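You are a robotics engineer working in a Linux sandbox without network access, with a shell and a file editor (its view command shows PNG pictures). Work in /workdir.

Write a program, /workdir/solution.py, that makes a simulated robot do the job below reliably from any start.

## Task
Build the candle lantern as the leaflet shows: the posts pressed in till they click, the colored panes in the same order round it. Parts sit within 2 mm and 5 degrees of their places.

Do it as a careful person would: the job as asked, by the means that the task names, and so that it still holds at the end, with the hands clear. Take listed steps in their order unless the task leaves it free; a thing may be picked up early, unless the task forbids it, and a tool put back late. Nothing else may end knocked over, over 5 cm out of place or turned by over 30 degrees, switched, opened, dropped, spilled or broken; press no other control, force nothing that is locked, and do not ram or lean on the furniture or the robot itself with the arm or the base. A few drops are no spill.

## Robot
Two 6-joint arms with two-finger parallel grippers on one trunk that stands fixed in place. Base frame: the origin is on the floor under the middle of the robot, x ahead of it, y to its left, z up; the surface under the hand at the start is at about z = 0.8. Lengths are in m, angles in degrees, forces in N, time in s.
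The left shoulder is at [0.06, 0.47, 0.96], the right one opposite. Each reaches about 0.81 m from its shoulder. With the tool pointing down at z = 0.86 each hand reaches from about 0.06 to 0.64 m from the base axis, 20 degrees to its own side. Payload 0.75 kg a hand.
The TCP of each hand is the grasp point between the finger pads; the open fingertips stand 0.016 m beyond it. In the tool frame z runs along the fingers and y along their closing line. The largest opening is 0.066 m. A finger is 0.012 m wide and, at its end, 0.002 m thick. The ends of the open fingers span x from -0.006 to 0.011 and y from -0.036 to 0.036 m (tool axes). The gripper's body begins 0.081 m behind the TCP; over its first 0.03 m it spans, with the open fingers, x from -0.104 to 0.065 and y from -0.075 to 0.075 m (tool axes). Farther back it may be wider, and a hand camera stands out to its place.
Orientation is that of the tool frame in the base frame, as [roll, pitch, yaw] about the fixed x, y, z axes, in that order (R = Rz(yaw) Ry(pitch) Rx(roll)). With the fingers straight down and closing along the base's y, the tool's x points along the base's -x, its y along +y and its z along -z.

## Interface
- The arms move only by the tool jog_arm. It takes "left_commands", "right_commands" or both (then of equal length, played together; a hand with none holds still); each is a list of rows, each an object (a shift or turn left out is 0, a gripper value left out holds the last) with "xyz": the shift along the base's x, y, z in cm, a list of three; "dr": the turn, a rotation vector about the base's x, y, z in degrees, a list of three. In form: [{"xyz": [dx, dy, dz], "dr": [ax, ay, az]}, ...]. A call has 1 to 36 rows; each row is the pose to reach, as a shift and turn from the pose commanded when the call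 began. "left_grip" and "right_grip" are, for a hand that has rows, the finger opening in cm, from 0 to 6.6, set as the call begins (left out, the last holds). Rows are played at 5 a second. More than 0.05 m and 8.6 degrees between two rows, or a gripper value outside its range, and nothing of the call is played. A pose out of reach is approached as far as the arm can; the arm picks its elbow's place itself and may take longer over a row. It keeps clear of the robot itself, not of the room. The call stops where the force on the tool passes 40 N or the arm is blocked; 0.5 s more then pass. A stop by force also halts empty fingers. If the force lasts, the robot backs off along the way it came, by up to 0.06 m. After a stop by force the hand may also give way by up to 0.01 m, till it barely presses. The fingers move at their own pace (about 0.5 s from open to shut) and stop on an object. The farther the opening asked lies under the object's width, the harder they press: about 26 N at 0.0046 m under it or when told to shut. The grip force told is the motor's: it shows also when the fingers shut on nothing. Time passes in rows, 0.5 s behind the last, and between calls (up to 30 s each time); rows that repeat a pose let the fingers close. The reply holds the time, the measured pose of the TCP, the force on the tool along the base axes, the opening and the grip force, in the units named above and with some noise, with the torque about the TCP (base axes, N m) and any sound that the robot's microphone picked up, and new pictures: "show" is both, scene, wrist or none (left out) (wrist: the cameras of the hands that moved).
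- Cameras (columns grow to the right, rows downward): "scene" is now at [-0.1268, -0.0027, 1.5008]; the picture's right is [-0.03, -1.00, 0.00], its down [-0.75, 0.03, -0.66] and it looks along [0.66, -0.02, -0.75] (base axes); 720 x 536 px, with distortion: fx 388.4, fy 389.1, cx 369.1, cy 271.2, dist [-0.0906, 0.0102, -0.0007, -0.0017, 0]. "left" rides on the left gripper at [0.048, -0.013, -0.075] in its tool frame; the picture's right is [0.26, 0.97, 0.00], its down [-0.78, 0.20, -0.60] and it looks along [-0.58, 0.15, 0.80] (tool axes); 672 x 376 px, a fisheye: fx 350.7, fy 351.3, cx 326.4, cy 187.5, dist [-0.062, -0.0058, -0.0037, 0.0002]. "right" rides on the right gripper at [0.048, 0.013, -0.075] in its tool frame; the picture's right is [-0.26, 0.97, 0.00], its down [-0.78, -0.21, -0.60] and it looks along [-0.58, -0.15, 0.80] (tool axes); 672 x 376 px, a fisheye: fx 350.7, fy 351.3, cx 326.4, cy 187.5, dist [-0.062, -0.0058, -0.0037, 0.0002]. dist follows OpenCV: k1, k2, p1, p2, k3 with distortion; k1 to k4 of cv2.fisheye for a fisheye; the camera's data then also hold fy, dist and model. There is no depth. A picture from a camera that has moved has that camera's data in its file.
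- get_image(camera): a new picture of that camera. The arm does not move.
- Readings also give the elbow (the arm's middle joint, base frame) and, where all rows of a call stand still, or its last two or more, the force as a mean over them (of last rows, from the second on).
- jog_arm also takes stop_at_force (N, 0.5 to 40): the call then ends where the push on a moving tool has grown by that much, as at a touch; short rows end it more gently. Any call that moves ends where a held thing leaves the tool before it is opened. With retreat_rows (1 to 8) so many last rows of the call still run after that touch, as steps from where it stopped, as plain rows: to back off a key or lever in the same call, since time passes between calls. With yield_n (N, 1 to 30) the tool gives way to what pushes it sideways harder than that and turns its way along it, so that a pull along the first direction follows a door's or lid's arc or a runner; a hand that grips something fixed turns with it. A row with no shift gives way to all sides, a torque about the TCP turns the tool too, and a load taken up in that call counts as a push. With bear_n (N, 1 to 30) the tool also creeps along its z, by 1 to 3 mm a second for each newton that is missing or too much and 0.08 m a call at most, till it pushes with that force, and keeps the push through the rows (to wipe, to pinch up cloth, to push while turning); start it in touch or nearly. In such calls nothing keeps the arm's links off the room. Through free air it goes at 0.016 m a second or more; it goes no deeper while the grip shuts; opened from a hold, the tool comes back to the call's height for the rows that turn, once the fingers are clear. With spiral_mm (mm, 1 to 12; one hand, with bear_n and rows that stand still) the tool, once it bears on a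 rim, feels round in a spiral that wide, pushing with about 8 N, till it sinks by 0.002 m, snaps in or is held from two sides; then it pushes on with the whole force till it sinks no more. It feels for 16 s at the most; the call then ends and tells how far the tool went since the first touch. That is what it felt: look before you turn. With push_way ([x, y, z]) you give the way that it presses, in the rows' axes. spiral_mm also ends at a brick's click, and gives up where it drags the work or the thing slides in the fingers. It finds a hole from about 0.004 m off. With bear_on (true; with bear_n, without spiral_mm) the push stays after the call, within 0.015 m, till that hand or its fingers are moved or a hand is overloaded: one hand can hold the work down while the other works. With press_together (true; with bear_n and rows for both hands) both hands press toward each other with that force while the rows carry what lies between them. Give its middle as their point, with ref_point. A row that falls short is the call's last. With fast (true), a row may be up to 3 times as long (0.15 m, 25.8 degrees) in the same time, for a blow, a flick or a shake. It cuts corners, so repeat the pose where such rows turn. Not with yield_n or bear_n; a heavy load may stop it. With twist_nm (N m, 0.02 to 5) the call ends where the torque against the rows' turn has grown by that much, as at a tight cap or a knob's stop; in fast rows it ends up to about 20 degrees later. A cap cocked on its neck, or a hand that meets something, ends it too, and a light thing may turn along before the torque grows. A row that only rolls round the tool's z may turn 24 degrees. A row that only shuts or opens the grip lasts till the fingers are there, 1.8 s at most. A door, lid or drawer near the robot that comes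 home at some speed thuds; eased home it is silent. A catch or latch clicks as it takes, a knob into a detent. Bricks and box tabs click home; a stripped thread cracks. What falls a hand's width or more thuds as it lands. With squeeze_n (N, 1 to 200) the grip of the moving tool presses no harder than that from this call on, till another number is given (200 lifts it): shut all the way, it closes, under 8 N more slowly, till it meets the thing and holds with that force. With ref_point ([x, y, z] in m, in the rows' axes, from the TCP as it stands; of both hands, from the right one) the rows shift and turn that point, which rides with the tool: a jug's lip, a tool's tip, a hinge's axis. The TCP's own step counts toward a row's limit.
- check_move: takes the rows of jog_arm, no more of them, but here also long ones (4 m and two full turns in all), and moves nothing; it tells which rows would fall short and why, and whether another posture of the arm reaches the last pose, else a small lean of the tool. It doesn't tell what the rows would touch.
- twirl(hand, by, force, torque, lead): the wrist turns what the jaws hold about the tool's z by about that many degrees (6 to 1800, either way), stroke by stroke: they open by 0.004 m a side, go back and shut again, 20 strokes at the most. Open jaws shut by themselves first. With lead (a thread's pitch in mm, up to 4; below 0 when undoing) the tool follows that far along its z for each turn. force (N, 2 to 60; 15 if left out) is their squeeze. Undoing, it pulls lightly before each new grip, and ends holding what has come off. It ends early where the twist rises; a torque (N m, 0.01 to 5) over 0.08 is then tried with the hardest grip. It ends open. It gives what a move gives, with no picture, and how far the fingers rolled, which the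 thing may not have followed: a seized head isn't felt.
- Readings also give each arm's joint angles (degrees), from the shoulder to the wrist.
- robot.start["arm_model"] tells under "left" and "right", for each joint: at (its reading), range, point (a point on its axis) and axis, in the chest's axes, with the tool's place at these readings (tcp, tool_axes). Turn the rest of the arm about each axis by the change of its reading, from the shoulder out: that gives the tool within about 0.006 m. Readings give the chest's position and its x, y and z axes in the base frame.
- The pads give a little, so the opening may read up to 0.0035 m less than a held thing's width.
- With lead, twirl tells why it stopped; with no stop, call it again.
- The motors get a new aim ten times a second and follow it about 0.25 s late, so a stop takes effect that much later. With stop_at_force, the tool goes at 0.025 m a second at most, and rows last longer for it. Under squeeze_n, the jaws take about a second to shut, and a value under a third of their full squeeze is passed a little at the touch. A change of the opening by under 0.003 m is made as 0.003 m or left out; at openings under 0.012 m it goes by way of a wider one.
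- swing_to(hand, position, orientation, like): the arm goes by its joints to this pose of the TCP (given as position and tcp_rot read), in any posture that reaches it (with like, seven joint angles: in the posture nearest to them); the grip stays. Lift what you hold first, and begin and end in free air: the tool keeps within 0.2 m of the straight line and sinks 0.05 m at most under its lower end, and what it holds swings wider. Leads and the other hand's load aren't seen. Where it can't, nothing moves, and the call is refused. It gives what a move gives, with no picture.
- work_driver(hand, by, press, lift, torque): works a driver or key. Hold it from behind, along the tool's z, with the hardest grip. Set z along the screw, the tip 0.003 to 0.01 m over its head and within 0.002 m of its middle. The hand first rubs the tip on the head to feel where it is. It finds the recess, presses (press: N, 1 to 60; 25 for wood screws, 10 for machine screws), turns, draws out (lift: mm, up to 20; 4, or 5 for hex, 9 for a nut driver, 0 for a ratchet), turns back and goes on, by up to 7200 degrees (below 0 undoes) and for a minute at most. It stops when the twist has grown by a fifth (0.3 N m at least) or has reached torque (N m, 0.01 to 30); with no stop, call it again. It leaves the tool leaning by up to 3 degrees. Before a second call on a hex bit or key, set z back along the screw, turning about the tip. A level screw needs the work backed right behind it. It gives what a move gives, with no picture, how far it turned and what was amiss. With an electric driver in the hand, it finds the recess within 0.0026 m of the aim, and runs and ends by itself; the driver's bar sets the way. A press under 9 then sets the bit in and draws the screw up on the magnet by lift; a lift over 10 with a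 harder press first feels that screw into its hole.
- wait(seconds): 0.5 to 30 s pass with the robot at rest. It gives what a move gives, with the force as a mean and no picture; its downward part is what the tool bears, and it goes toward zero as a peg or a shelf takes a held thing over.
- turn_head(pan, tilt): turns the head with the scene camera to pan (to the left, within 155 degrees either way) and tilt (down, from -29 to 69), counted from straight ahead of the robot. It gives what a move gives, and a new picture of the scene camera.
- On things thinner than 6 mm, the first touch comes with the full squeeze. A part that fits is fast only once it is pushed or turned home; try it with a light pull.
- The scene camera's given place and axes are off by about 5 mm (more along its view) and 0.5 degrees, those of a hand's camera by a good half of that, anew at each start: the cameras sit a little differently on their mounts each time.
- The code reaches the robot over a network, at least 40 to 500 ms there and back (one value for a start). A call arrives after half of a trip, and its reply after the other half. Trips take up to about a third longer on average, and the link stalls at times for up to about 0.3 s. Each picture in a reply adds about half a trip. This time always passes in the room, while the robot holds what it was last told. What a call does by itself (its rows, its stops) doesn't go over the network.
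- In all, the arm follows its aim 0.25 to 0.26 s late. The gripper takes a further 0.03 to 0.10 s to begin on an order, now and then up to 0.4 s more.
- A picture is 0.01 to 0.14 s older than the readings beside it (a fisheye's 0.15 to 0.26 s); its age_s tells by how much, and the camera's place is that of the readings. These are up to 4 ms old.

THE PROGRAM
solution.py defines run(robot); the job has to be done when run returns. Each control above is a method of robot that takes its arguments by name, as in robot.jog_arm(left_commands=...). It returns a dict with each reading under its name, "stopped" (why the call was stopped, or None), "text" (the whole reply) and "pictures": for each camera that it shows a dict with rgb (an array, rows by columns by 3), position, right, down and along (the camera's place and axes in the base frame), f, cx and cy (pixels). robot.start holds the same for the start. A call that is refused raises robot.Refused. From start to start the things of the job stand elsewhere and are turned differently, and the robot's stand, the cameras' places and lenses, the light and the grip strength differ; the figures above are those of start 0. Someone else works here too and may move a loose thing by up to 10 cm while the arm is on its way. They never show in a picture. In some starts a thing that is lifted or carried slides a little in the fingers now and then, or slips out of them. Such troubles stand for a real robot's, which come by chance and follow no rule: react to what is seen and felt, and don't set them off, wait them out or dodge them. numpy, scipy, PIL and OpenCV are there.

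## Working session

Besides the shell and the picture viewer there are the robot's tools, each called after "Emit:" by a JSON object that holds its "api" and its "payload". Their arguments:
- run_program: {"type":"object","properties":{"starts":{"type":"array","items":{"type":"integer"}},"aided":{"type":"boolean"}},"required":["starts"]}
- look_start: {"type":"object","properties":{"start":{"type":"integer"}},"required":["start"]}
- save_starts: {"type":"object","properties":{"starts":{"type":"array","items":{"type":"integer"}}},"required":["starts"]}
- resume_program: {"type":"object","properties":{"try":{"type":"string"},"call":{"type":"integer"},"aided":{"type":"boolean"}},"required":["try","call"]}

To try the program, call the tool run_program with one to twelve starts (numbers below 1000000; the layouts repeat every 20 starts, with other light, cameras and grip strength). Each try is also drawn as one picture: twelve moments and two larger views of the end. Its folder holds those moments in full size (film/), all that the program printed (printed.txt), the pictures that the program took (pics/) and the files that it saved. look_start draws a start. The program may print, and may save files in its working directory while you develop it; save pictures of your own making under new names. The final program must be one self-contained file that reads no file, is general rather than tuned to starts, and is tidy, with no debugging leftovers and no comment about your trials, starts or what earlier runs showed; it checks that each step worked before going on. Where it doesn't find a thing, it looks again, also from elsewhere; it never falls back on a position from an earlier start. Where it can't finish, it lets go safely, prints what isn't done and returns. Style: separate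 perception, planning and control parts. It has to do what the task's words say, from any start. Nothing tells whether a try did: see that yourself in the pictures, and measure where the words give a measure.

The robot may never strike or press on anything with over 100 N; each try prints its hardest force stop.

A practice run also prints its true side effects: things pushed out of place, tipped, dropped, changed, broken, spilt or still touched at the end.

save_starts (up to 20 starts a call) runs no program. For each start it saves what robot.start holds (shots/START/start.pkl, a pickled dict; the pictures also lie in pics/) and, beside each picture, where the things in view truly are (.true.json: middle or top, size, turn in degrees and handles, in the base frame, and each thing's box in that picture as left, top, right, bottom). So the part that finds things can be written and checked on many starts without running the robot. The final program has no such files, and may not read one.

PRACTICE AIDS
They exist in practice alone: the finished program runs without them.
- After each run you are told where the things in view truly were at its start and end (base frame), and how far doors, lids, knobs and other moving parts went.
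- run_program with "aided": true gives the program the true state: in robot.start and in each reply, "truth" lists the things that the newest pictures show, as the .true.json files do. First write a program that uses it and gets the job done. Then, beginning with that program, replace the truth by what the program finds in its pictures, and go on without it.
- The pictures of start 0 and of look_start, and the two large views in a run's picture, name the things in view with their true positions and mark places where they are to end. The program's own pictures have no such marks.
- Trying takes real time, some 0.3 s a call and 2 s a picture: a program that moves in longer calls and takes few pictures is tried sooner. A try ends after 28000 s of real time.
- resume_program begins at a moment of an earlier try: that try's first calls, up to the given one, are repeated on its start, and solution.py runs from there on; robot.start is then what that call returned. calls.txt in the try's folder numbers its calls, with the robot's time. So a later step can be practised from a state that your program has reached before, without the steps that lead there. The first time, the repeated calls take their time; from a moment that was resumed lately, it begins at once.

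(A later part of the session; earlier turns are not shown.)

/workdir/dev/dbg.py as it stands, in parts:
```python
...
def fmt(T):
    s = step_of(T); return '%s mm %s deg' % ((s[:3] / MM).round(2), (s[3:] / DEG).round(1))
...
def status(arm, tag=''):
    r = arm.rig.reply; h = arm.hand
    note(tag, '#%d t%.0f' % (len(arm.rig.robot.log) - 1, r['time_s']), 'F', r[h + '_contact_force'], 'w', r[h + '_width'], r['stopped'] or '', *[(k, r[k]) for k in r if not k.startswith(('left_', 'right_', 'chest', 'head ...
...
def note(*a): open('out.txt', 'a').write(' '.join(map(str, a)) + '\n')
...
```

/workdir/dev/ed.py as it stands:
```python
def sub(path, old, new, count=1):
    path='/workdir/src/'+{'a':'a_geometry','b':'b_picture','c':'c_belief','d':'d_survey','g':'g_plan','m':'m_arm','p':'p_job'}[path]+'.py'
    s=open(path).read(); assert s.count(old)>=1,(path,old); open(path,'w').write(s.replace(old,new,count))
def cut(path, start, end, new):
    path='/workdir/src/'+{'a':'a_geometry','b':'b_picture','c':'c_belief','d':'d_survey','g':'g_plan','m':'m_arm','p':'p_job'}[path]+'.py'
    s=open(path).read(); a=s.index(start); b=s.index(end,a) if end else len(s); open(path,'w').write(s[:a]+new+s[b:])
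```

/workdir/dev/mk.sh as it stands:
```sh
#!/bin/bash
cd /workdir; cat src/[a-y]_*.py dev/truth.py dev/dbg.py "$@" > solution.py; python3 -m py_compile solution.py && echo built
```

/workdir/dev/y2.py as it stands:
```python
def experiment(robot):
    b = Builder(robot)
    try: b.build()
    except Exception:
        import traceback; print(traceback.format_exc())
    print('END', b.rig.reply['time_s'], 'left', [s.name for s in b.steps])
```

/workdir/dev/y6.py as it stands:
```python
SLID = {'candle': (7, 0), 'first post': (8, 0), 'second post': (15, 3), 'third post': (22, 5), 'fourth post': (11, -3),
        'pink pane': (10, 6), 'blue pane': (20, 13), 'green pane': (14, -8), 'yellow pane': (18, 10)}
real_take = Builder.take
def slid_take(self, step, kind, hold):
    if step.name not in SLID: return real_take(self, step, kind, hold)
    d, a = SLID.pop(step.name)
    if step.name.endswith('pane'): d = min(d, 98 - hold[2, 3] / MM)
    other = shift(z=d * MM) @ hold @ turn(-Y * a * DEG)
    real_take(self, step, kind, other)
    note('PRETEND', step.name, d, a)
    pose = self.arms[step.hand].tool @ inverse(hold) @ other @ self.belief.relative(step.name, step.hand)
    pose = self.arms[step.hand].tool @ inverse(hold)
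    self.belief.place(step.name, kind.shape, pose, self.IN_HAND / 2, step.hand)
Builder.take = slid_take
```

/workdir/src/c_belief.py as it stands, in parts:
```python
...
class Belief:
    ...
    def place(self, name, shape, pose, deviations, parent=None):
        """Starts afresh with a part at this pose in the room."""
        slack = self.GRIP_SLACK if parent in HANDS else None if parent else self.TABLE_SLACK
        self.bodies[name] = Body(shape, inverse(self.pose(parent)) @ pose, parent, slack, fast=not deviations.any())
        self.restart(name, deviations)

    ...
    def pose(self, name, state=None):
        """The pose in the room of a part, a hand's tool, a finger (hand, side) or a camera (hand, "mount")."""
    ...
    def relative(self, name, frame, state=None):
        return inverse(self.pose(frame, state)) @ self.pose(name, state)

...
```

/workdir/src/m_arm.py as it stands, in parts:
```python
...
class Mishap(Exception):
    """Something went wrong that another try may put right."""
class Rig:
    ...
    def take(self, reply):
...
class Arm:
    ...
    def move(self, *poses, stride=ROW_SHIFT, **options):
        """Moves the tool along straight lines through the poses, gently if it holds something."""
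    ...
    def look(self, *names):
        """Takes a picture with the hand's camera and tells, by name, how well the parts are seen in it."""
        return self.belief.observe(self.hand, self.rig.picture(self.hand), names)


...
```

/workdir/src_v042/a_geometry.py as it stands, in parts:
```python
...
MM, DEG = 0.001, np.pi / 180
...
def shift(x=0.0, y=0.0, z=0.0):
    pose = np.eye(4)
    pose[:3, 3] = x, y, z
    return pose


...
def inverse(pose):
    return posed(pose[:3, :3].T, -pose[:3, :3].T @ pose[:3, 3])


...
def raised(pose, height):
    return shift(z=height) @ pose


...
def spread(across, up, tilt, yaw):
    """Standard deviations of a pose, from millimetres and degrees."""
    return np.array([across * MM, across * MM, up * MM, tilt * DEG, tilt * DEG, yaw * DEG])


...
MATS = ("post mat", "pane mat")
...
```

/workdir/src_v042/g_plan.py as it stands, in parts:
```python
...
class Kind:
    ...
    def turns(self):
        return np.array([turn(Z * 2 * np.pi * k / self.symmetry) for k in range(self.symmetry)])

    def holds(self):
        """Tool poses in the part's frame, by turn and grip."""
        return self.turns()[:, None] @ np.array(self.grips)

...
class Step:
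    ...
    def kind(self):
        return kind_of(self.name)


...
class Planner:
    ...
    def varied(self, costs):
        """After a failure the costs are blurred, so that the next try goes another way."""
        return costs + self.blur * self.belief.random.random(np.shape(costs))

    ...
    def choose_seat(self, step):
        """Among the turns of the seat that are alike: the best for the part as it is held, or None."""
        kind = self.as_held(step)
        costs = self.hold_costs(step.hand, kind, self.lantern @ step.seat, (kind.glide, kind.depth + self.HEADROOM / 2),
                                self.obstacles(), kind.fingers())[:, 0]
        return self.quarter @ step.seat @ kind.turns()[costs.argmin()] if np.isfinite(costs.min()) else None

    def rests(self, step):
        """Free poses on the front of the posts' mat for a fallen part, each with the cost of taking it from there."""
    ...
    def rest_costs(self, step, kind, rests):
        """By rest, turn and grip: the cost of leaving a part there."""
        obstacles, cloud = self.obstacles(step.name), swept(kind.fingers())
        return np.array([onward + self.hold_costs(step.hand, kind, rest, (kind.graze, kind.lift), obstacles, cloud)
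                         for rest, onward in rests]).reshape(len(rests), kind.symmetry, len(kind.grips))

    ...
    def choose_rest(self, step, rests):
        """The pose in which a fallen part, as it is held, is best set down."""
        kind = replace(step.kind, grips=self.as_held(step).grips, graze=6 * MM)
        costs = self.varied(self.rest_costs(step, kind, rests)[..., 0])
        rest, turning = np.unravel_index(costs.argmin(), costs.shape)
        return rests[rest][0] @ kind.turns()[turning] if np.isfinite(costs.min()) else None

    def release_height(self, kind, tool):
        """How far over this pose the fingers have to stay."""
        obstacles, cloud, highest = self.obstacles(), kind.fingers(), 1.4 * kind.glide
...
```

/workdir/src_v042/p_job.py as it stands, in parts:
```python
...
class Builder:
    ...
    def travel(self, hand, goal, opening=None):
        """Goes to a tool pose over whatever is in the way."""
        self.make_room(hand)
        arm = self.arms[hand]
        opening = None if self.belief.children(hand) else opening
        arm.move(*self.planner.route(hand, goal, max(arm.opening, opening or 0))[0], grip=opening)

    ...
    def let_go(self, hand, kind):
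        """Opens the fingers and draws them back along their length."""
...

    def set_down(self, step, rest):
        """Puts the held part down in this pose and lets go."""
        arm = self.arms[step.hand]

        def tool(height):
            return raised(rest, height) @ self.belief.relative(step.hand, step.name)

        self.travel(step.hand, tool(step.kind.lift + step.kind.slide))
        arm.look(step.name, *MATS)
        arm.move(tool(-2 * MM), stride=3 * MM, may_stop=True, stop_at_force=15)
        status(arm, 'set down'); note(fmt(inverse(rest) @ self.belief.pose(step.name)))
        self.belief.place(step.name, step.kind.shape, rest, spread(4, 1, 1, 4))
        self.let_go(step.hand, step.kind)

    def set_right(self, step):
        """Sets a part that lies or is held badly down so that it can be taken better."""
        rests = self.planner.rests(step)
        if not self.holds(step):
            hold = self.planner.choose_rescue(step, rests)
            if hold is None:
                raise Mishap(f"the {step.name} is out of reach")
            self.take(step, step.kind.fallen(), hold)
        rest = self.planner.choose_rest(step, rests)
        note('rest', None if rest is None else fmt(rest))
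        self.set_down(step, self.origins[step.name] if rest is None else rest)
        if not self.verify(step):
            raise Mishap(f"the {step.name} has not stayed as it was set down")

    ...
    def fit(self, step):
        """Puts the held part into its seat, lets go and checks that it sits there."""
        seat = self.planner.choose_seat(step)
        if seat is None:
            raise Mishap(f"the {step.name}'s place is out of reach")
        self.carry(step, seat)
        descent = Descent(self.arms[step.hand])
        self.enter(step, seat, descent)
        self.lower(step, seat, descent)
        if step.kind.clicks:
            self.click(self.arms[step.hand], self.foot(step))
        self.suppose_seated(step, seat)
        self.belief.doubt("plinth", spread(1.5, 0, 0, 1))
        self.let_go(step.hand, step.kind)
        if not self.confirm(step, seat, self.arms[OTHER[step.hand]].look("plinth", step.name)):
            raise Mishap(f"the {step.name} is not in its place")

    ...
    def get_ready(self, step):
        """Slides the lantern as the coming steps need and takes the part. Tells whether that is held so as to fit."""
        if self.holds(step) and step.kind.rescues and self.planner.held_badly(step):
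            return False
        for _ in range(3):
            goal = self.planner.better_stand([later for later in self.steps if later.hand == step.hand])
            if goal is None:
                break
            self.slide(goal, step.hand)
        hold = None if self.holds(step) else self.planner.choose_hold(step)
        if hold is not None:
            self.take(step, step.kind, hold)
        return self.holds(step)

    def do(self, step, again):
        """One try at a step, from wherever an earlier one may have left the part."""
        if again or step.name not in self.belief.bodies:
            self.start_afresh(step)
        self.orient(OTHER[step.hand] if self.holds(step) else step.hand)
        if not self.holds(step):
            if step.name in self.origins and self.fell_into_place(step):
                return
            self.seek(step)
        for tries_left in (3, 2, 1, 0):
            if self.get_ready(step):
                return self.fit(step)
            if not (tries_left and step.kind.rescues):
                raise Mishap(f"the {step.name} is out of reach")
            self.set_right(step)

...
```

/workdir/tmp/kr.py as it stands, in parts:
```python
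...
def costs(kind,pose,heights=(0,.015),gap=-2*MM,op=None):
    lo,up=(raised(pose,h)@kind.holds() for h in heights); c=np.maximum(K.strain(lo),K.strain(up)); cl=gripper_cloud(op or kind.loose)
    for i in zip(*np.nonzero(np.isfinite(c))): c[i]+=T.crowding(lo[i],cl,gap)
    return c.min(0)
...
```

```bash
cd /workdir && cat src/c_belief.py
```

```text
def fingers_shape(hand, opening):
    """The outlines of the blades at their tips; the finger on the camera's side shows other edges than its mate."""
    mirror = 1 if hand == "left" else -1
    near = (((8.5, -1.75, 14.4), (17.8, -22.9, -33)), ((7.8, -0.1, 14.5), (-0.4, 0.2, 15)),
            ((-1.2, 0.1, 15.2), (-17.6, -4.5, -29.9)))
    far = (((8.4, 1.2, 14.9), (17.2, 21.1, -29.6)), ((-1.8, 0.1, 13.5), (-16.7, 4.3, -27.6)))
    shape = Shape()
    for side, lines in ((-1, near), (1, far)):
        for ends in lines:
            shape.line(*(ends + side * Y * opening / MM / 2) * (1, mirror, 1))
    return shape


FINGER_HULLS = [ConvexHull(MM * np.array(corners)) for corners in (
    [(8.5, 0, 15), (8.5, 2, 15), (-1.5, 0, 15), (18, 22, -31), (18, 3, -31), (-17, 4, -29),
     (-29, 8, -65), (23, 28, -60), (-29, 40, -65), (21, 4, -60)],
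    [(18 + 11.5 * np.cos(a), y, -52 + 11.5 * np.sin(a)) for a in np.arange(0, 6.2, 0.5) for y in (4, 25)])]


def behind_finger(points, eye, margin):
    """Which points a finger hides; points and eye are in the frame of the finger on the side of +y."""
    hidden = np.zeros(len(points), bool)
    for hull in FINGER_HULLS:
        normals, levels = hull.equations[:, :3], hull.equations[:, 3] - margin
        rate = (eye - points) @ normals.T + 1e-12
        crossing = -(points @ normals.T + levels) / rate
        hidden |= np.where(rate < 0, crossing, 0).max(1).clip(0) < np.where(rate > 0, crossing, 1).min(1).clip(max=1)
    return hidden


@dataclass
class Body:
    """A thing in the belief, with its pose in its parent's frame as it was first taken to be."""
    shape: Shape
    pose: np.ndarray
    parent: str = None
    slack: np.ndarray = None  # how far it may have slid unnoticed
    fast: bool = False        # it is one piece with its parent


@dataclass
class Sighting:
    """How well a part's edges matched a picture."""
    points: int = 0
    match: float = 0.0

    def __bool__(self):
        return self.points >= 12 and self.match > 0.5

    @property
    def clear(self):
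        """It is beyond doubt."""
        return bool(self) and self.match > 0.66

    @property
    def evidence(self):
        """The edge points that matched, less those that did not."""
        return self.points * (2 * self.match - 1)

    @property
    def missing(self):
        """It would have shown if it were there."""
        return self.points >= 25 and not self


class Belief:
    """A Kalman filter over the arms' joint offsets, the cameras' mounts and the poses of the parts.

    A part's pose is relative to its parent: the room, a hand, or the part that it is fixed to.
    """

    OFFSET_SPREAD = np.array([0.8, 0.5, 0.5, 2.5, 1.6, 2.5]) * DEG
    MOUNT_SPREAD = spread(1.8, 4.5, 0.25, 0.25)
    PLAY_SPREAD = spread(0.4, 0.4, 0.15, 0.15)
    GRIP_SLACK = np.array([3 * MM, 0.3 * MM, 4 * MM, 0.5 * DEG, 4 * DEG, 0.5 * DEG])
    SLIDE_SPREAD = np.array([6 * MM, 0.3 * MM, 4 * MM, 0.5 * DEG, 10 * DEG, 0.5 * DEG])
    SLIDES = np.arange(-12, 31, 6) * MM
    TABLE_SLACK, GUESS_SPREAD = spread(6, 0, 0, 4), spread(9, 3, 5, 11)

    def __init__(self, mounts):
        self.mounts = mounts
        self.linkages = {hand: Linkage(hand) for hand in HANDS}
        self.joints, self.openings, self.newly_read = {}, {}, True
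        self.bodies, self.blocks = {}, {}
        self.mean, self.covariance = np.zeros(0), np.zeros((0, 0))
        self.random = np.random.default_rng(0)
        for hand in HANDS:
            self.restart((hand, "offsets"), self.OFFSET_SPREAD)
            self.restart((hand, "mount"), self.MOUNT_SPREAD)
            self.restart((hand, "play"), self.PLAY_SPREAD)

    def restart(self, key, deviations):
        """Forgets what is known about a block of six values in the state."""
        if key not in self.blocks:
            self.blocks[key] = slice(len(self.mean), len(self.mean) + 6)
            self.mean, self.covariance = np.pad(self.mean, (0, 6)), np.pad(self.covariance, (0, 6))
        block = self.blocks[key]
        self.mean[block] = self.covariance[block] = self.covariance[:, block] = 0
        self.covariance[block, block] = np.diag(deviations ** 2)

    def doubt(self, key, deviations):
        self.covariance[self.blocks[key], self.blocks[key]] += np.diag(deviations ** 2)

    def doubt_together(self, names, deviations):
        """Adds an error that the poses of these parts share."""
        for first, second in itertools.product(names, names):
            self.covariance[self.blocks[first], self.blocks[second]] += np.diag(deviations ** 2)

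    def place(self, name, shape, pose, deviations, parent=None):
        """Starts afresh with a part at this pose in the room."""
        slack = self.GRIP_SLACK if parent in HANDS else None if parent else self.TABLE_SLACK
        self.bodies[name] = Body(shape, inverse(self.pose(parent)) @ pose, parent, slack, fast=not deviations.any())
        self.restart(name, deviations)

    def children(self, parent):
        return [name for name, body in self.bodies.items() if body.parent == parent]

    def pieces(self, name):
        """A part and those that are fast to it."""
        return [name] + [child for child in self.children(name) if self.bodies[child].fast]

    def compound(self, name):
        shape = self.bodies[name].shape
        for piece in self.pieces(name)[1:]:
            shape = shape.joined(self.bodies[piece].shape, self.bodies[piece].pose)
        return shape

    def middle(self, name):
        return apply(self.pose(name), self.compound(name).cloud().mean(0))

    def offsets(self, hand):
        return self.mean[self.blocks[hand, "offsets"]]

    def pose(self, name, state=None):
        """The pose in the room of a part, a hand's tool, a finger (hand, side) or a camera (hand, "mount")."""
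        state = self.mean if state is None else state
        if name is None:
            return np.eye(4)
        if name in HANDS:
            tool = self.linkages[name].tool(self.joints[name] + state[self.blocks[name, "offsets"]])
            return tool @ nudge(state[self.blocks[name, "play"]])
        if name in self.bodies:
            body = self.bodies[name]
            pivot = shift() if body.parent in HANDS else shift(*body.pose[:3, 3])
            return self.pose(body.parent, state) @ pivot @ nudge(state[self.blocks[name]]) @ inverse(pivot) @ body.pose
        hand, which = name
        if which == "mount":
            return self.pose(hand, state) @ self.mounts[hand] @ nudge(state[self.blocks[name]])
        return self.pose(hand, state) @ shift(y=which * self.openings[hand] / 2)

    def relative(self, name, frame, state=None):
        return inverse(self.pose(frame, state)) @ self.pose(name, state)

    def chain(self, name):
        """The blocks of the state on which a pose depends."""
        if name is None:
            return set()
        if name in HANDS:
            return {(name, "offsets"), (name, "play")}
        if name in self.bodies:
            return {name} | self.chain(self.bodies[name].parent)
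        return ({name} & set(self.blocks)) | self.chain(name[0])

    def linearised(self, name, frame, state):
        """A relative pose and its derivative by the state."""
        pose = self.relative(name, frame, state)
        slopes = np.zeros((6, len(state)))
        for key in self.chain(name) ^ self.chain(frame):
            for k in range(self.blocks[key].start, self.blocks[key].stop):
                varied = state.copy()
                varied[k] += 1e-6
                change = (inverse(pose) @ self.relative(name, frame, varied) - np.eye(4)) / 1e-6
                slopes[:, k] = *change[:3, 3], change[2, 1], change[0, 2], change[1, 0]
        return pose, slopes

    def uncertainty(self, name, frame):
        slopes = self.linearised(name, frame, self.mean)[1]
        return slopes @ self.covariance @ slopes.T + 1e-12 * np.eye(6)

    def correct(self, name, frame, pose, information, gradient):
        """Takes in a measured relative pose, given as a quadratic cost about that pose."""
        state = self.mean
        for _ in range(3):
            predicted, slopes = self.linearised(name, frame, state)
            shared = self.covariance @ slopes.T
            gain = shared @ np.linalg.inv(np.eye(6) + information @ slopes @ shared)
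            miss = step_of(inverse(pose) @ predicted) + slopes @ (self.mean - state)
            state = self.mean - gain @ (gradient + information @ miss)
        self.mean = state
        self.covariance = self.covariance - gain @ information @ shared.T
        self.covariance = (self.covariance + self.covariance.T) / 2

    def renew_play(self):
        """After new readings, the play in the arms is unknown again."""
        for hand in HANDS * self.newly_read:
            self.restart((hand, "play"), self.PLAY_SPREAD)
        self.newly_read = False

    def observe(self, hand, picture, names):
        """Fits the open fingers and then the named parts to a hand's picture, and tells how well each part was seen."""
        self.renew_play()
        if self.openings[hand] > 40 * MM:
            self.track(hand, picture, hand, fingers_shape(hand, self.openings[hand]))
        return {name: self.track(hand, picture, name, self.compound(name), self.bodies[name].slack) for name in names}

    def recognise(self, hand, picture, name, poses):
        """Believes a loose part to rest in one of these poses if that matches better. Tells whether one did."""
        camera, shape = (hand, "mount"), self.bodies[name].shape
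        believed = self.fitted(picture, camera, name, shape).sighting
        if believed.match > 0.8:
            return False
        fits = []
        for pose in poses:
            axes = np.kron(np.eye(2), pose[:3, :3])
            prior = inverse(self.pose(camera)) @ pose, axes.T * self.GUESS_SPREAD ** 2 @ axes
            fits += [fit for fit in [self.fitted(picture, camera, name, shape, prior)] if fit.sighting.clear]
        best = max(fits, key=lambda fit: fit.sighting.evidence, default=None)
        if best is None or best.sighting.evidence < believed.evidence + 8:
            return False
        self.place(name, shape, self.pose(camera) @ best.pose, self.GUESS_SPREAD / 2)
        return True

    def follow_slide(self, name, pictures):
        """Fits a held part to pictures (hand, picture) in turn, also from wherever it may have slid between the pads.

        What matches best is believed. Tells whether the part is clearly seen.
        """
        self.renew_play()
        body, mean, covariance, outcomes = self.bodies[name], self.mean, self.covariance, []
        down = -self.pose(body.parent)[2, :3] * (1, 0, 1)
        for slid, way in [(False, 0), *((True, way) for way in self.SLIDES)]:
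            self.mean, self.covariance = mean.copy(), covariance.copy()
            self.mean[self.blocks[name]][:3] += way * down
            self.doubt(name, slid * self.SLIDE_SPREAD)
            sightings = [self.track(hand, picture, name, body.shape) for hand, picture in pictures]
            merit = sum(sighting.evidence - 20 * slid for sighting in sightings)
            outcomes.append((merit, sightings, self.mean, self.covariance))
        _, sightings, self.mean, self.covariance = max(outcomes, key=lambda outcome: outcome[0])
        note('  slide', name, [round(o[0]) for o in outcomes], sightings, fmt(nudge(self.mean[self.blocks[name]])))
        return any(sighting.clear for sighting in sightings)

    def tell_ends(self, hand, picture, name):
        """Whether a part shows a pale and a gilt end. If they are the other way round, it is believed so."""
        camera, shape, paleness = (hand, "mount"), self.bodies[name].shape, []
        pose = self.relative(name, camera)
        for points in shape.ends:
            points = apply(pose, points[~shape.hides(points, inverse(pose)[:3, 3], -1.6 * MM)])
            points = points[self.unhidden(name, camera, points)]
            if len(points) > 2:
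                red, _, blue = picture.sample(picture.project(points)).T + 8
                paleness.append(np.percentile(blue / red, 25))
        note('ends', np.round(paleness, 2))
        if len(paleness) < 2 or np.ptp(paleness) < 0.08:
            return False
        if paleness[1] > paleness[0]:
            flip = shift(*sum(points.mean(0) for points in shape.ends)) @ turn(X * np.pi)
            self.place(name, shape, self.pose(name) @ flip, spread(3, 1.5, 2, 2))
        return True

    def unhidden(self, name, camera, points):
        """Which points of a part, given in the camera's frame, neither a hand nor another part hides."""
        clear = np.ones(len(points), bool)
        if name in self.bodies:
            points = points - 0.5 * MM * unit(points)
            for hand, side in itertools.product(HANDS, (-1, 1)):
                view = np.diag([1, side, 1, 1]) @ self.relative(camera, (hand, side))
                margin = 0.0 if self.bodies[name].parent == hand == camera[0] else 1.2 * MM
                clear &= ~behind_finger(apply(view, points), view[:3, 3], margin)
            view = self.relative(camera, OTHER[camera[0]])
            clear &= ~GRIPPER.hides(apply(view, points), view[:3, 3], 0)
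            for other in self.bodies.keys() - {*self.pieces(name), *MATS}:
                view = self.relative(camera, other)
                margin = 0.0 if self.bodies[name].parent == other else 0.8 * MM
                clear &= ~self.bodies[other].shape.hides(apply(view, points), view[:3, 3], margin)
        return clear

    def visible_edges(self, picture, camera, name, shape, pose):
        """Evenly spaced edge points of a part at this pose before the camera that can be told apart."""
        eye = inverse(pose)[:3, 3]
        points, directions = shape.outline(eye)
        pixels = picture.project(apply(pose, points))
        lengths = np.linalg.norm(picture.project(apply(pose, points + MM * directions)) - pixels, axis=1)
        keep = (np.diff(np.cumsum(lengths) // 4.5, prepend=0) > 0) & picture.shows(pixels)
        points, directions = points[keep], directions[keep]
        keep = ~shape.hides(points, eye, -0.1 * MM) & self.unhidden(name, camera, apply(pose, points))
        points, directions = points[keep], directions[keep]
        pixels, normals = picture.project_edges(apply(pose, points), directions @ pose[:3, :3].T)
        apart = pixels[None] - pixels[:, None]
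        across = np.abs(np.sum(apart * normals[:, None], 2))
        crowded = np.any((np.linalg.norm(apart, axis=2) < 4.2) & (across > 0.5) & (across < 3)
                         & (np.abs(normals @ normals.T) > 0.97), axis=1)
        aside = 0.3 * MM * unit(np.cross(directions, points - eye))
        inner = np.all([shape.hides(2 * points - eye + side * aside, eye, 0) for side in (-1, 1)], axis=0)
        return points[~(crowded & inner)], directions[~(crowded & inner)]

    def fitted(self, picture, camera, name, shape, prior=None):
        """The fit of a part near a pose before the camera (pose, covariance), by default near the believed one."""
        pose, covariance = prior or (self.relative(name, camera), self.uncertainty(name, camera))
        fit = EdgeFit(picture, pose, covariance, lambda pose: self.visible_edges(picture, camera, name, shape, pose))
        fit.run(self.random)
        return fit

    def track(self, hand, picture, name, shape, slack=None):
        """Fits one part. If it matches clearly better within the slack, it is believed to have moved."""
        camera = (hand, "mount")
        fit = self.fitted(picture, camera, name, shape)
        if slack is not None and fit.sighting.match < 0.93:
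            covariance = self.covariance.copy()
            self.doubt(name, slack)
            moved = self.fitted(picture, camera, name, shape)
            telling = moved.sighting.points >= 45 or self.bodies[name].parent == hand
            if telling and moved.sighting and moved.sighting.match > fit.sighting.match + 0.06:
                fit = moved
            else:
                self.covariance = covariance
        if fit.sighting:
            self.correct(name, camera, fit.pose, fit.information, fit.gradient)
        return fit.sighting


class EdgeFit:
    """Finds the pose of one part before a camera, near a predicted one, at which its edges lie on the picture's."""

    EDGE_NOISE, INDEPENDENT_POINTS = 0.4, 40

    def __init__(self, picture, predicted, covariance, edges_at):
        self.picture, self.predicted, self.covariance, self.edges_at = picture, predicted, covariance, edges_at
        self.pose, self.sighting = predicted, Sighting()
        self.information = self.gradient = self.points = self.directions = None

    def pixels(self):
        return self.picture.project_edges(apply(self.pose, self.points), self.directions @ self.pose[:3, :3].T)

    def slopes(self):
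        """How each edge pixel moves with a step of the pose."""
        def at(step):
            return self.picture.project(apply(self.pose @ nudge(step), self.points))
        return np.stack([at(step) - at(0 * step) for step in 1e-6 * np.eye(6)], axis=-1) / 1e-6

    def search(self, random):
        """Tries many poses within the uncertainty and narrows in on the best."""
        root = np.linalg.cholesky(self.covariance)
        slopes = self.slopes().reshape(-1, 6) @ root
        stiffness = slopes.T @ slopes / len(self.points)
        blur = np.sqrt(np.trace(stiffness))
        if blur < 1.5:
            return
        some = random.permutation(len(self.points))[:70]
        points, normals = self.points[some], self.pixels()[1][some]
        draws = 1.2 * random.standard_normal((int(np.clip(400 * blur, 1000, 9000)), 6))
        for tolerance in [t for t in (10, 6, 4) if t < blur] + [2.5, 2]:
            steps = draws @ root.T
            rotations = Rotation.from_rotvec(steps[:, 3:]).as_matrix()
            moved = np.einsum("kij,nj->kni", rotations, points) + steps[:, None, :3]
            pixels = self.picture.project(apply(self.predicted, moved))
            hits = np.maximum(0, 1 - (self.picture.edge_gaps(pixels, normals[None]) / tolerance) ** 2)
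            score = np.where(self.picture.shows(pixels), hits, 0.4).mean(1) - 0.004 * np.sum(draws ** 2, 1)
            best = np.argsort(-score)[:40]
            self.pose = self.predicted @ nudge(steps[best[0]])
            scatter = np.linalg.inv(stiffness / (0.3 * tolerance) ** 2 + 4 * np.eye(6))
            draws = np.repeat(draws[best], 40, 0) + random.multivariate_normal(np.zeros(6), scatter, 1600)

    def refine(self, reach):
        """Pulls the part's edges onto the picture's within so many pixels, by robust least squares."""
        pixels, normals = self.pixels()
        offsets, weights = self.picture.find_edges(pixels, normals, reach)
        slopes = np.einsum("ni,nik->nk", normals, self.slopes())
        prior = np.linalg.inv(self.covariance)
        strayed = step_of(inverse(self.predicted) @ self.pose)
        scale = min(1, self.INDEPENDENT_POINTS / (weights.sum() + 1e-9)) / self.EDGE_NOISE ** 2
        step = np.zeros(6)
        for _ in range(8):
            trust = scale * weights / (1 + ((slopes @ step - offsets) / (reach / 4)) ** 2)
            self.information = slopes.T * trust @ slopes
            step = np.linalg.solve(self.information + prior, slopes.T @ (trust * offsets) - prior @ strayed)
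        misses = slopes @ step - offsets
        self.pose, self.gradient = self.pose @ nudge(step), slopes.T @ (trust * misses)
        self.sighting = Sighting(len(pixels), float(np.mean((np.abs(misses) < 1) & (weights > 0.1))))

    def run(self, random):
        for reach in (None, 4, 2.5, 2):
            self.points, self.directions = self.edges_at(self.pose)
            if len(self.points) < 12:
                self.sighting = Sighting(len(self.points))
                return
            if reach is None:
                self.search(random)
            else:
                self.refine(reach)
```

```bash
cd /workdir && export OMP_NUM_THREADS=1 && cat > tmp/e1.py <<'EOF'
import sys; sys.path.insert(0,'dev')
from ed import *
sub('p','''            self.take(step, step.kind, hold)
        return self.holds(step)
''','''            self.take(step, step.kind, hold)
        return self.holds(step) and self.planner.choose_seat(step) is not None
''')
sub('p','''            if not (tries_left and step.kind.rescues):''','''            if not (tries_left and (self.holds(step) or step.kind.rescues)):''')
sub('p','''        seat = self.planner.choose_seat(step)
        if seat is None:
            raise Mishap(f"the {step.name}'s place is out of reach")
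        self.carry''','''        seat = self.planner.choose_seat(step)
        self.carry''')
sub('g','''        costs = self.varied(self.rest_costs(step, kind, rests)[..., 0])
        rest, turning = np.unravel_index(costs.argmin(), costs.shape)
        return rests[rest][0] @ kind.turns()[turning] if np.isfinite(costs.min()) else None
''','''        costs = self.varied(self.rest_costs(step, kind, rests)[..., 0])
        if not np.isfinite(costs).any():
            return None
        rest, turning = np.unravel_index(costs.argmin(), costs.shape)
        return rests[rest][0] @ kind.turns()[turning]
''')
sub('g','''"""The pose in which a fallen part, as it is held, is best set down."""''','''"""The pose among the rests in which a part, as it is held, is best set down, or None."""''')
cut('p','    def set_down(self, step, rest):','    def set_right(self, step):','''    def set_down(self, step, rest):
        """Puts the held part down in this pose, feeling to both sides for a slot if it stops short, and lets go."""
        arm = self.arms[step.hand]

        def tool(height, aside=0.0):
            return raised(rest, height) @ shift(y=aside) @ self.belief.relative(step.hand, step.name)

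        self.travel(step.hand, tool(step.kind.lift + step.kind.slide))
        arm.look(step.name, *MATS)
        for aside in np.array([0, 1.5, -1.5, 3, -3]) * MM:
            arm.move(tool(step.kind.lift, aside), stride=8 * MM)
            arm.move(tool(-2 * MM, aside), stride=3 * MM, may_stop=True, stop_at_force=15)
            status(arm, 'set down'); note(fmt(inverse(rest) @ self.belief.pose(step.name)))
            if (self.belief.pose(step.name) - rest)[2, 3] < 7 * MM:
                break
        self.belief.place(step.name, step.kind.shape, rest, spread(4, 1, 1, 4))
        self.let_go(step.hand, step.kind)

''')
EOF
python3 tmp/e1.py && dev/mk.sh dev/y6.py dev/y2.py && ls runs | tail -5 && grep -n "set down" -A1 -r runs/04[1-3]*/printed.txt | head -30
```

```text
built
042_start2018
043_start2003
043_start2006
043_start2013
043_start2019
```

```bash
cd /workdir && ls runs/043_start2019 | head; cat dev/lg.py; cat dev/short.py; cat dev/dbg.py; df -h /workdir | tail -1
```

```text
bel_000.pkl
bel_007.pkl
bel_009.pkl
bel_011.pkl
bel_013.pkl
bel_015.pkl
bel_017.pkl
bel_027.pkl
bel_029.pkl
bel_031.pkl
import sys,re
run=sys.argv[1]; a=int(sys.argv[2]) if len(sys.argv)>2 else 0; b=int(sys.argv[3]) if len(sys.argv)>3 else 10**6
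out=[]
for i,l in enumerate(open(f'/workdir/runs/{run}/out.txt')):
    if not a<=i<b: continue
    l=l.rstrip()
    if l.startswith('survey'):
        d=eval(l[7:]); k=[k for k in d if not k.endswith(('mat','pane','top','second post','third post','fourth post'))]
        l='survey '+' | '.join(n+' '+';'.join(re.sub(r'\.\d*','',re.sub(r'\s+',' ',g)).replace(' mm ','').replace(' deg','') for g in d[n]) for n in k)
    elif re.match(r'(view|  hover|  press|  seen|left|right|chest|head|stopped in|RESULT|\[\[|lowered)',l): continue
    elif l.startswith('  look'):
        w=l.split(); l='  %s%s '%(w[1],w[2][0])+' '.join(w[3:]).replace(' post','').replace('plinth','pl')
        if out and out[-1][1].startswith('  ') and not out[-1][1].startswith('  SINK'): out[-1][1]+=' |'+l[1:]; continue
    else: l=re.sub(r'\s+',' ',l)[:110]
    out.append([i,l])
for i,l in out: print(i,l[:300])
import sys,glob,re
for r in sorted(glob.glob(f'/workdir/runs/{sys.argv[1]}_*')):
    t=open(r+'/out.txt').read().splitlines()
    print(r.split('/')[-1], ' | '.join(re.sub(r'PRINT (While fitting the )?','',l)[:70] for l in t if l.startswith('PRINT')))


# ---- development helpers
import pickle, time
np.set_printoptions(linewidth=200, suppress=True, precision=2)
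class Logged:
    def __init__(s, robot):
        s.r, s.start, s.Refused, s.log = robot, robot.start, robot.Refused, [('start', {}, robot.start)]
    def __getattr__(s, name):
        def f(**kw):
            out = getattr(s.r, name)(**kw)
            s.log.append((name, kw, {a: b for a, b in out.items() if a != 'pictures'}))
            return out
        return f
    def save(s):
        slim = [(n, k, {a: b for a, b in r.items() if a != 'pictures'}) for n, k, r in s.log]
        pickle.dump(slim, open('log.pkl', 'wb'))
def truth_of(reply, name, near=None):
    ts = [t for t in reply.get('truth', []) if name in t['name']]
    if near is not None: ts.sort(key=lambda t: np.linalg.norm(np.array(t['centre'][:2]) - near[:2]))
    return [(t['centre'], t['yaw'], t['tilt']) for t in ts[:1]]
def fmt(T):
    s = step_of(T); return '%s mm %s deg' % ((s[:3] / MM).round(2), (s[3:] / DEG).round(1))
def overlay(belief, hand, picture, names, tag):
    im = cv2.resize((255 * (picture.rgb[:, :, ::-1] / 255.) ** .7).astype(np.uint8), None, fx=2, fy=2, interpolation=cv2.INTER_CUBIC)
    for k, n in enumerate(names):
        T = belief.relative(n, (hand, 'mount')); P, D = belief.visible_edges(picture, (hand, 'mount'), n, belief.compound(n), T)
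        for u in picture.project(apply(T, P)):
            cv2.circle(im, tuple(np.round(((u + .5) * 2 - .5) * 16).astype(int).tolist()), 14, [(0, 255, 0), (255, 255, 0), (255, 0, 255), (0, 255, 255)][k % 4], -1, cv2.LINE_AA, 4)
    cv2.imwrite('ov_%s.jpg' % tag, im[::-1, ::-1])
real_observe, LOGGED = Belief.observe, []
def dbg_observe(self, hand, pic, names):
    n = len(LOGGED[-1].log) - 1
    before = pickle.dumps((self.mean, self.covariance, self.blocks, {k: (b.pose, b.parent, None, b.fast) for k, b in self.bodies.items()}, self.joints, self.openings, self.mounts))
    open('bel_%03d.pkl' % n, 'wb').write(pickle.dumps((hand, names, before)))
    seen = real_observe(self, hand, pic, names)
    overlay(self, hand, pic, names, '%03d_%s' % (n, hand))
    note('  look', n, hand, ' '.join('%s:%d/%.2f' % (k, v.points, v.match) for k, v in seen.items()))
    return seen
Belief.observe = dbg_observe
def status(arm, tag=''):
    r = arm.rig.reply; h = arm.hand
    note(tag, '#%d t%.0f' % (len(arm.rig.robot.log) - 1, r['time_s']), 'F', r[h + '_contact_force'], 'w', r[h + '_width'], r['stopped'] or '', *[(k, r[k]) for k in r if not k.startswith(('left_', 'right_', 'chest', 'head', 'time', 'text', 'truth', 'pict', 'stopp')) and 'allow' not in k])
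def run(robot):
    robot = Logged(robot); LOGGED.append(robot)
    try: experiment(robot)
    finally: robot.save()
import builtins
def note(*a): open('out.txt', 'a').write(' '.join(map(str, a)) + '\n')
def print(*a): note('PRINT', *a); builtins.print(*a)
def true_offset(builder, name, seat):
    r = builder.rig.robot.log[-1][2]; tr = r.get('truth') or []
    pl = [true_pose(t)[1] for t in tr if t['name'] == 'lantern plinth']
    P = builder.belief.pose('plinth') @ seat
    ts = [t for t in tr if t['name'] in TRUE_KINDS and name.endswith(true_pose(t)[0])]
    if not ts: return 'no truth'
    t = min(ts, key=lambda t: np.linalg.norm(true_pose(t)[1][:3, 3] - P[:3, 3]))
    return 'true', t['centre'], t['yaw'], t['tilt'], ('rel', (apply(inverse(pl[0]), true_pose(t)[1][:3, 3]) / MM).round(1).tolist()) if pl else ''
/dev/vda        252G  9.2G   73G  12% /
```

Emit:
{"api": "run_program", "payload": {"starts": [2019,2007,2011,2016], "aided": true}}

```text
start 2019: the program ran to its end; ended at 1392 s after 609 calls; force stops 0; side effects: none; picture: runs/044_start2019/film.png
truly, at the start (base frame, m): lantern plinth middle [0.527, 0.084, 0.809], turned -27.0 degrees; votive candle middle [0.453, 0.225, 0.832], turned -140.0 degrees; blue pane middle [0.503, -0.279, 0.857], turned -88.0 degrees; pink pane middle [0.603, -0.275, 0.857], turned -88.0 degrees; yellow pane middle [0.453, -0.281, 0.857], turned -88.0 degrees; green pane middle [0.553, -0.277, 0.857], turned -88.0 degrees; lantern top middle [0.542, -0.09, 0.836], turned -6.0 degrees; grooved post middle [0.576, 0.475, 0.87], turned -90.0 degrees; grooved post middle [0.575, 0.405, 0.87], turned -90.0 degrees; grooved post middle [0.575, 0.335, 0.87], turned -90.0 degrees; grooved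 post middle [0.574, 0.265, 0.87], turned -90.0 degrees
truly, at the end (base frame, m): lantern plinth middle [0.49, 0.047, 0.809], turned 102.0 degrees; blue pane middle [0.537, 0.057, 0.867], turned 102.0 degrees; pink pane middle [0.48, 0.094, 0.867], turned 12.0 degrees; yellow pane middle [0.501, 0.0, 0.867], turned -168.0 degrees; green pane middle [0.443, 0.036, 0.867], turned -78.0 degrees; lantern top middle [0.491, 0.047, 0.947], turned -77.0 degrees; grooved post middle [0.527, 0.104, 0.869], turned 12.0 degrees; grooved post middle [0.548, 0.01, 0.869], turned 102.0 degrees; grooved post middle [0.433, 0.084, 0.869], turned -78.0 degrees; grooved post middle [0.454, -0.01, 0.869], turned -168.0 degrees; post board middle [0.518, 0.371, 0.81], turned -91.0 degrees
truly, parts that move: calculator two key slides from 0 (shut) to 2 (open) mm: -0 at the start, -0 to -0 on the way, -0 at the end; calculator zero key slides from 0 (shut) to 2 (open) mm: -0 at the start, -0 to -0 on the way, -0 at the end; calculator equals key slides from 0 (shut) to 2 (open) mm: -0 at the start, -0 to -0 on the way, -0 at the end; calculator plus key slides from 0 (shut) to 2 (open) mm: -0 at the start, -0 to -0 on the way, -0 at the end
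While fitting the fourth post: the fourth post has slid too far between the pads.
While fitting the green pane: the green pane has slid too far between the pads.
END 1391.6 left []

start 2007: the program ran to its end; ended at 1038 s after 478 calls; force stops 0; side effects: none; picture: runs/044_start2007/film.png
truly, at the start (base frame, m): lantern plinth middle [0.455, -0.069, 0.809], turned 14.0 degrees; votive candle middle [0.396, 0.137, 0.832], turned 32.0 degrees; blue pane middle [0.448, -0.444, 0.857], turned -88.0 degrees; pink pane middle [0.548, -0.441, 0.857], turned -88.0 degrees; yellow pane middle [0.398, -0.446, 0.857], turned -88.0 degrees; green pane middle [0.498, -0.443, 0.857], turned -88.0 degrees; lantern top middle [0.468, -0.297, 0.836], turned -88.0 degrees; grooved post middle [0.538, 0.328, 0.87], turned -91.0 degrees; grooved post middle [0.537, 0.258, 0.87], turned -91.0 degrees; grooved post middle [0.537, 0.188, 0.87], turned -91.0 degrees; grooved post middle [0.536, 0.118, 0.87], turned -91.0 degrees; pane board middle [0.471, -0.379, 0.81], turned -88.0 degrees; card blank middle [0.67, 0.605, 0.8], turned -94.0 degrees; leaflet middle [0.708, -0.34, 0.933], turned -90.0 degrees; booklet middle [0.69, 0.765, 0.801], turned -87.0 degrees; gift tag middle [0.68, 0.465, 0.8], turned -84.0 degrees
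truly, at the end (base frame, m): lantern plinth middle [0.435, -0.139, 0.809], turned -174.0 degrees; blue pane middle [0.441, -0.187, 0.867], turned -174.0 degrees; pink pane middle [0.483, -0.134, 0.867], turned -84.0 degrees; yellow pane middle [0.388, -0.145, 0.867], turned 96.0 degrees; green pane middle [0.431, -0.091, 0.867], turned -174.0 degrees; lantern top middle [0.435, -0.139, 0.947], turned -174.0 degrees; grooved post middle [0.382, -0.097, 0.869], turned 97.0 degrees; grooved post middle [0.478, -0.086, 0.869], turned -83.0 degrees; grooved post middle [0.393, -0.193, 0.869], turned 96.0 degrees; grooved post middle [0.489, -0.182, 0.869], turned 7.0 degrees; pane board middle [0.47, -0.379, 0.81], turned -88.0 degrees
truly, parts that move: calculator equals key slides from 0 (shut) to 2 (open) mm: -0 at the start, -0 to -0 on the way, -0 at the end; calculator plus key slides from 0 (shut) to 2 (open) mm: -0 at the start, -0 to -0 on the way, -0 at the end; calculator three key slides from 0 (shut) to 2 (open) mm: -0 at the start, -0 to -0 on the way, -0 at the end; calculator zero key slides from 0 (shut) to 2 (open) mm: -0 at the start, -0 to -0 on the way, -0 at the end
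END 1037.5 left []

start 2011: the program ran to its end; ended at 1153 s after 559 calls; force stops 0; side effects: none; picture: runs/044_start2011/film.png
truly, at the start (base frame, m): lantern plinth middle [0.355, -0.042, 0.809], turned -101.0 degrees; votive candle middle [0.314, 0.208, 0.832], turned 125.0 degrees; blue pane middle [0.353, -0.391, 0.857], turned -93.0 degrees; pink pane middle [0.453, -0.397, 0.857], turned -93.0 degrees; yellow pane middle [0.303, -0.388, 0.857], turned -93.0 degrees; green pane middle [0.403, -0.394, 0.857], turned -93.0 degrees; lantern top middle [0.306, -0.25, 0.836], turned 93.0 degrees; grooved post middle [0.435, 0.326, 0.87], turned -90.0 degrees; grooved post middle [0.435, 0.256, 0.87], turned -90.0 degrees; grooved post middle [0.435, 0.186, 0.87], turned -90.0 degrees; grooved post middle [0.434, 0.116, 0.87], turned -90.0 degrees; post board middle [0.38, 0.222, 0.81], turned -90.0 degrees; self-inking stamp middle [0.55, 0.12, 0.835], turned -90.0 degrees; pane board middle [0.382, -0.328, 0.81], turned -93.0 degrees; open ink pad middle [0.555, 0.01, 0.807], turned -90.0 degrees; rubber stamp middle [0.55, 0.2, 0.834], turned -90.0 degrees
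truly, at the end (base frame, m): lantern plinth middle [0.337, -0.07, 0.809], turned -93.0 degrees; blue pane middle [0.339, -0.021, 0.867], turned -3.0 degrees; pink pane middle [0.289, -0.067, 0.867], turned -93.0 degrees; yellow pane middle [0.385, -0.073, 0.867], turned 87.0 degrees; green pane middle [0.334, -0.118, 0.867], turned 177.0 degrees; lantern top middle [0.337, -0.069, 0.947], turned -3.0 degrees; grooved post middle [0.291, -0.019, 0.869], turned 178.0 degrees; grooved post middle [0.387, -0.024, 0.869], turned 177.0 degrees; grooved post middle [0.286, -0.115, 0.869], turned 87.0 degrees; grooved post middle [0.382, -0.12, 0.869], turned 87.0 degrees; card blank middle [0.57, 0.655, 0.8], turned -94.0 degrees; pane board middle [0.378, -0.328, 0.81], turned -94.0 degrees; gift tag middle [0.58, 0.515, 0.8], turned -84.0 degrees; gift tag middle [0.57, 0.435, 0.8], turned -95.0 degrees; paper creaser middle [0.574, 0.365, 0.803], turned -86.0 degrees
truly, parts that move: calculator equals key slides from 0 (shut) to 2 (open) mm: -0 at the start, -0 to -0 on the way, -0 at the end; calculator plus key slides from 0 (shut) to 2 (open) mm: -0 at the start, -0 to -0 on the way, -0 at the end
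While fitting the candle: the candle has been moved.
END 1153.4 left []

start 2016: the program ran to its end; ended at 1708 s after 885 calls; force stops 0; side effects: none; picture: runs/044_start2016/film.png
truly, at the start (base frame, m): lantern plinth middle [0.419, 0.062, 0.809], turned -102.0 degrees; votive candle middle [0.409, 0.299, 0.832], turned 20.0 degrees; blue pane middle [0.407, -0.301, 0.857], turned -90.0 degrees; pink pane middle [0.507, -0.301, 0.857], turned -90.0 degrees; yellow pane middle [0.357, -0.301, 0.857], turned -90.0 degrees; green pane middle [0.457, -0.301, 0.857], turned -90.0 degrees; lantern top middle [0.357, -0.169, 0.836], turned 97.0 degrees; grooved post middle [0.456, 0.455, 0.87], turned -88.0 degrees; grooved post middle [0.458, 0.385, 0.87], turned -88.0 degrees; grooved post middle [0.46, 0.315, 0.87], turned -88.0 degrees; grooved post middle [0.462, 0.245, 0.87], turned -88.0 degrees; pane board middle [0.432, -0.236, 0.81], turned -90.0 degrees; leaflet middle [0.658, -0.19, 0.933], turned -90.0 degrees; post board middle [0.404, 0.349, 0.81], turned -88.0 degrees; open ink pad middle [0.605, 0.11, 0.807], turned -90.0 degrees; self-inking stamp middle [0.6, 0.22, 0.835], turned -90.0 degrees
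truly, at the end (base frame, m): lantern plinth middle [0.385, 0.007, 0.809], turned -175.0 degrees; blue pane middle [0.432, 0.011, 0.867], turned -85.0 degrees; pink pane middle [0.38, 0.055, 0.867], turned 5.0 degrees; yellow pane middle [0.389, -0.041, 0.867], turned -175.0 degrees; green pane middle [0.337, 0.004, 0.867], turned -85.0 degrees; lantern top middle [0.385, 0.008, 0.947], turned 95.0 degrees; grooved post middle [0.341, -0.045, 0.869], turned -177.0 degrees; grooved post middle [0.333, 0.051, 0.869], turned -85.0 degrees; grooved post middle [0.437, -0.037, 0.869], turned -85.0 degrees; grooved post middle [0.428, 0.059, 0.869], turned -85.0 degrees; post board middle [0.403, 0.349, 0.81], turned -88.0 degrees; gift tag middle [0.62, 0.535, 0.8], turned -95.0 degrees; gift tag middle [0.63, 0.615, 0.8], turned -84.0 degrees; paper creaser middle [0.624, 0.465, 0.803], turned -86.0 degrees
truly, parts that move: calculator equals key slides from 0 (shut) to 2 (open) mm: -0 at the start, -0 to -0 on the way, -0 at the end; calculator plus key slides from 0 (shut) to 2 (open) mm: -0 at the start, -0 to -0 on the way, -0 at the end
While fitting the fourth post: the fourth post sticks on its way down.
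While fitting the blue pane: the blue pane cannot be brought over its place.
While fitting the blue pane: the blue pane cannot be brought over its place.
While fitting the blue pane: the blue pane cannot be brought over its place.
END 1707.6 left []
```

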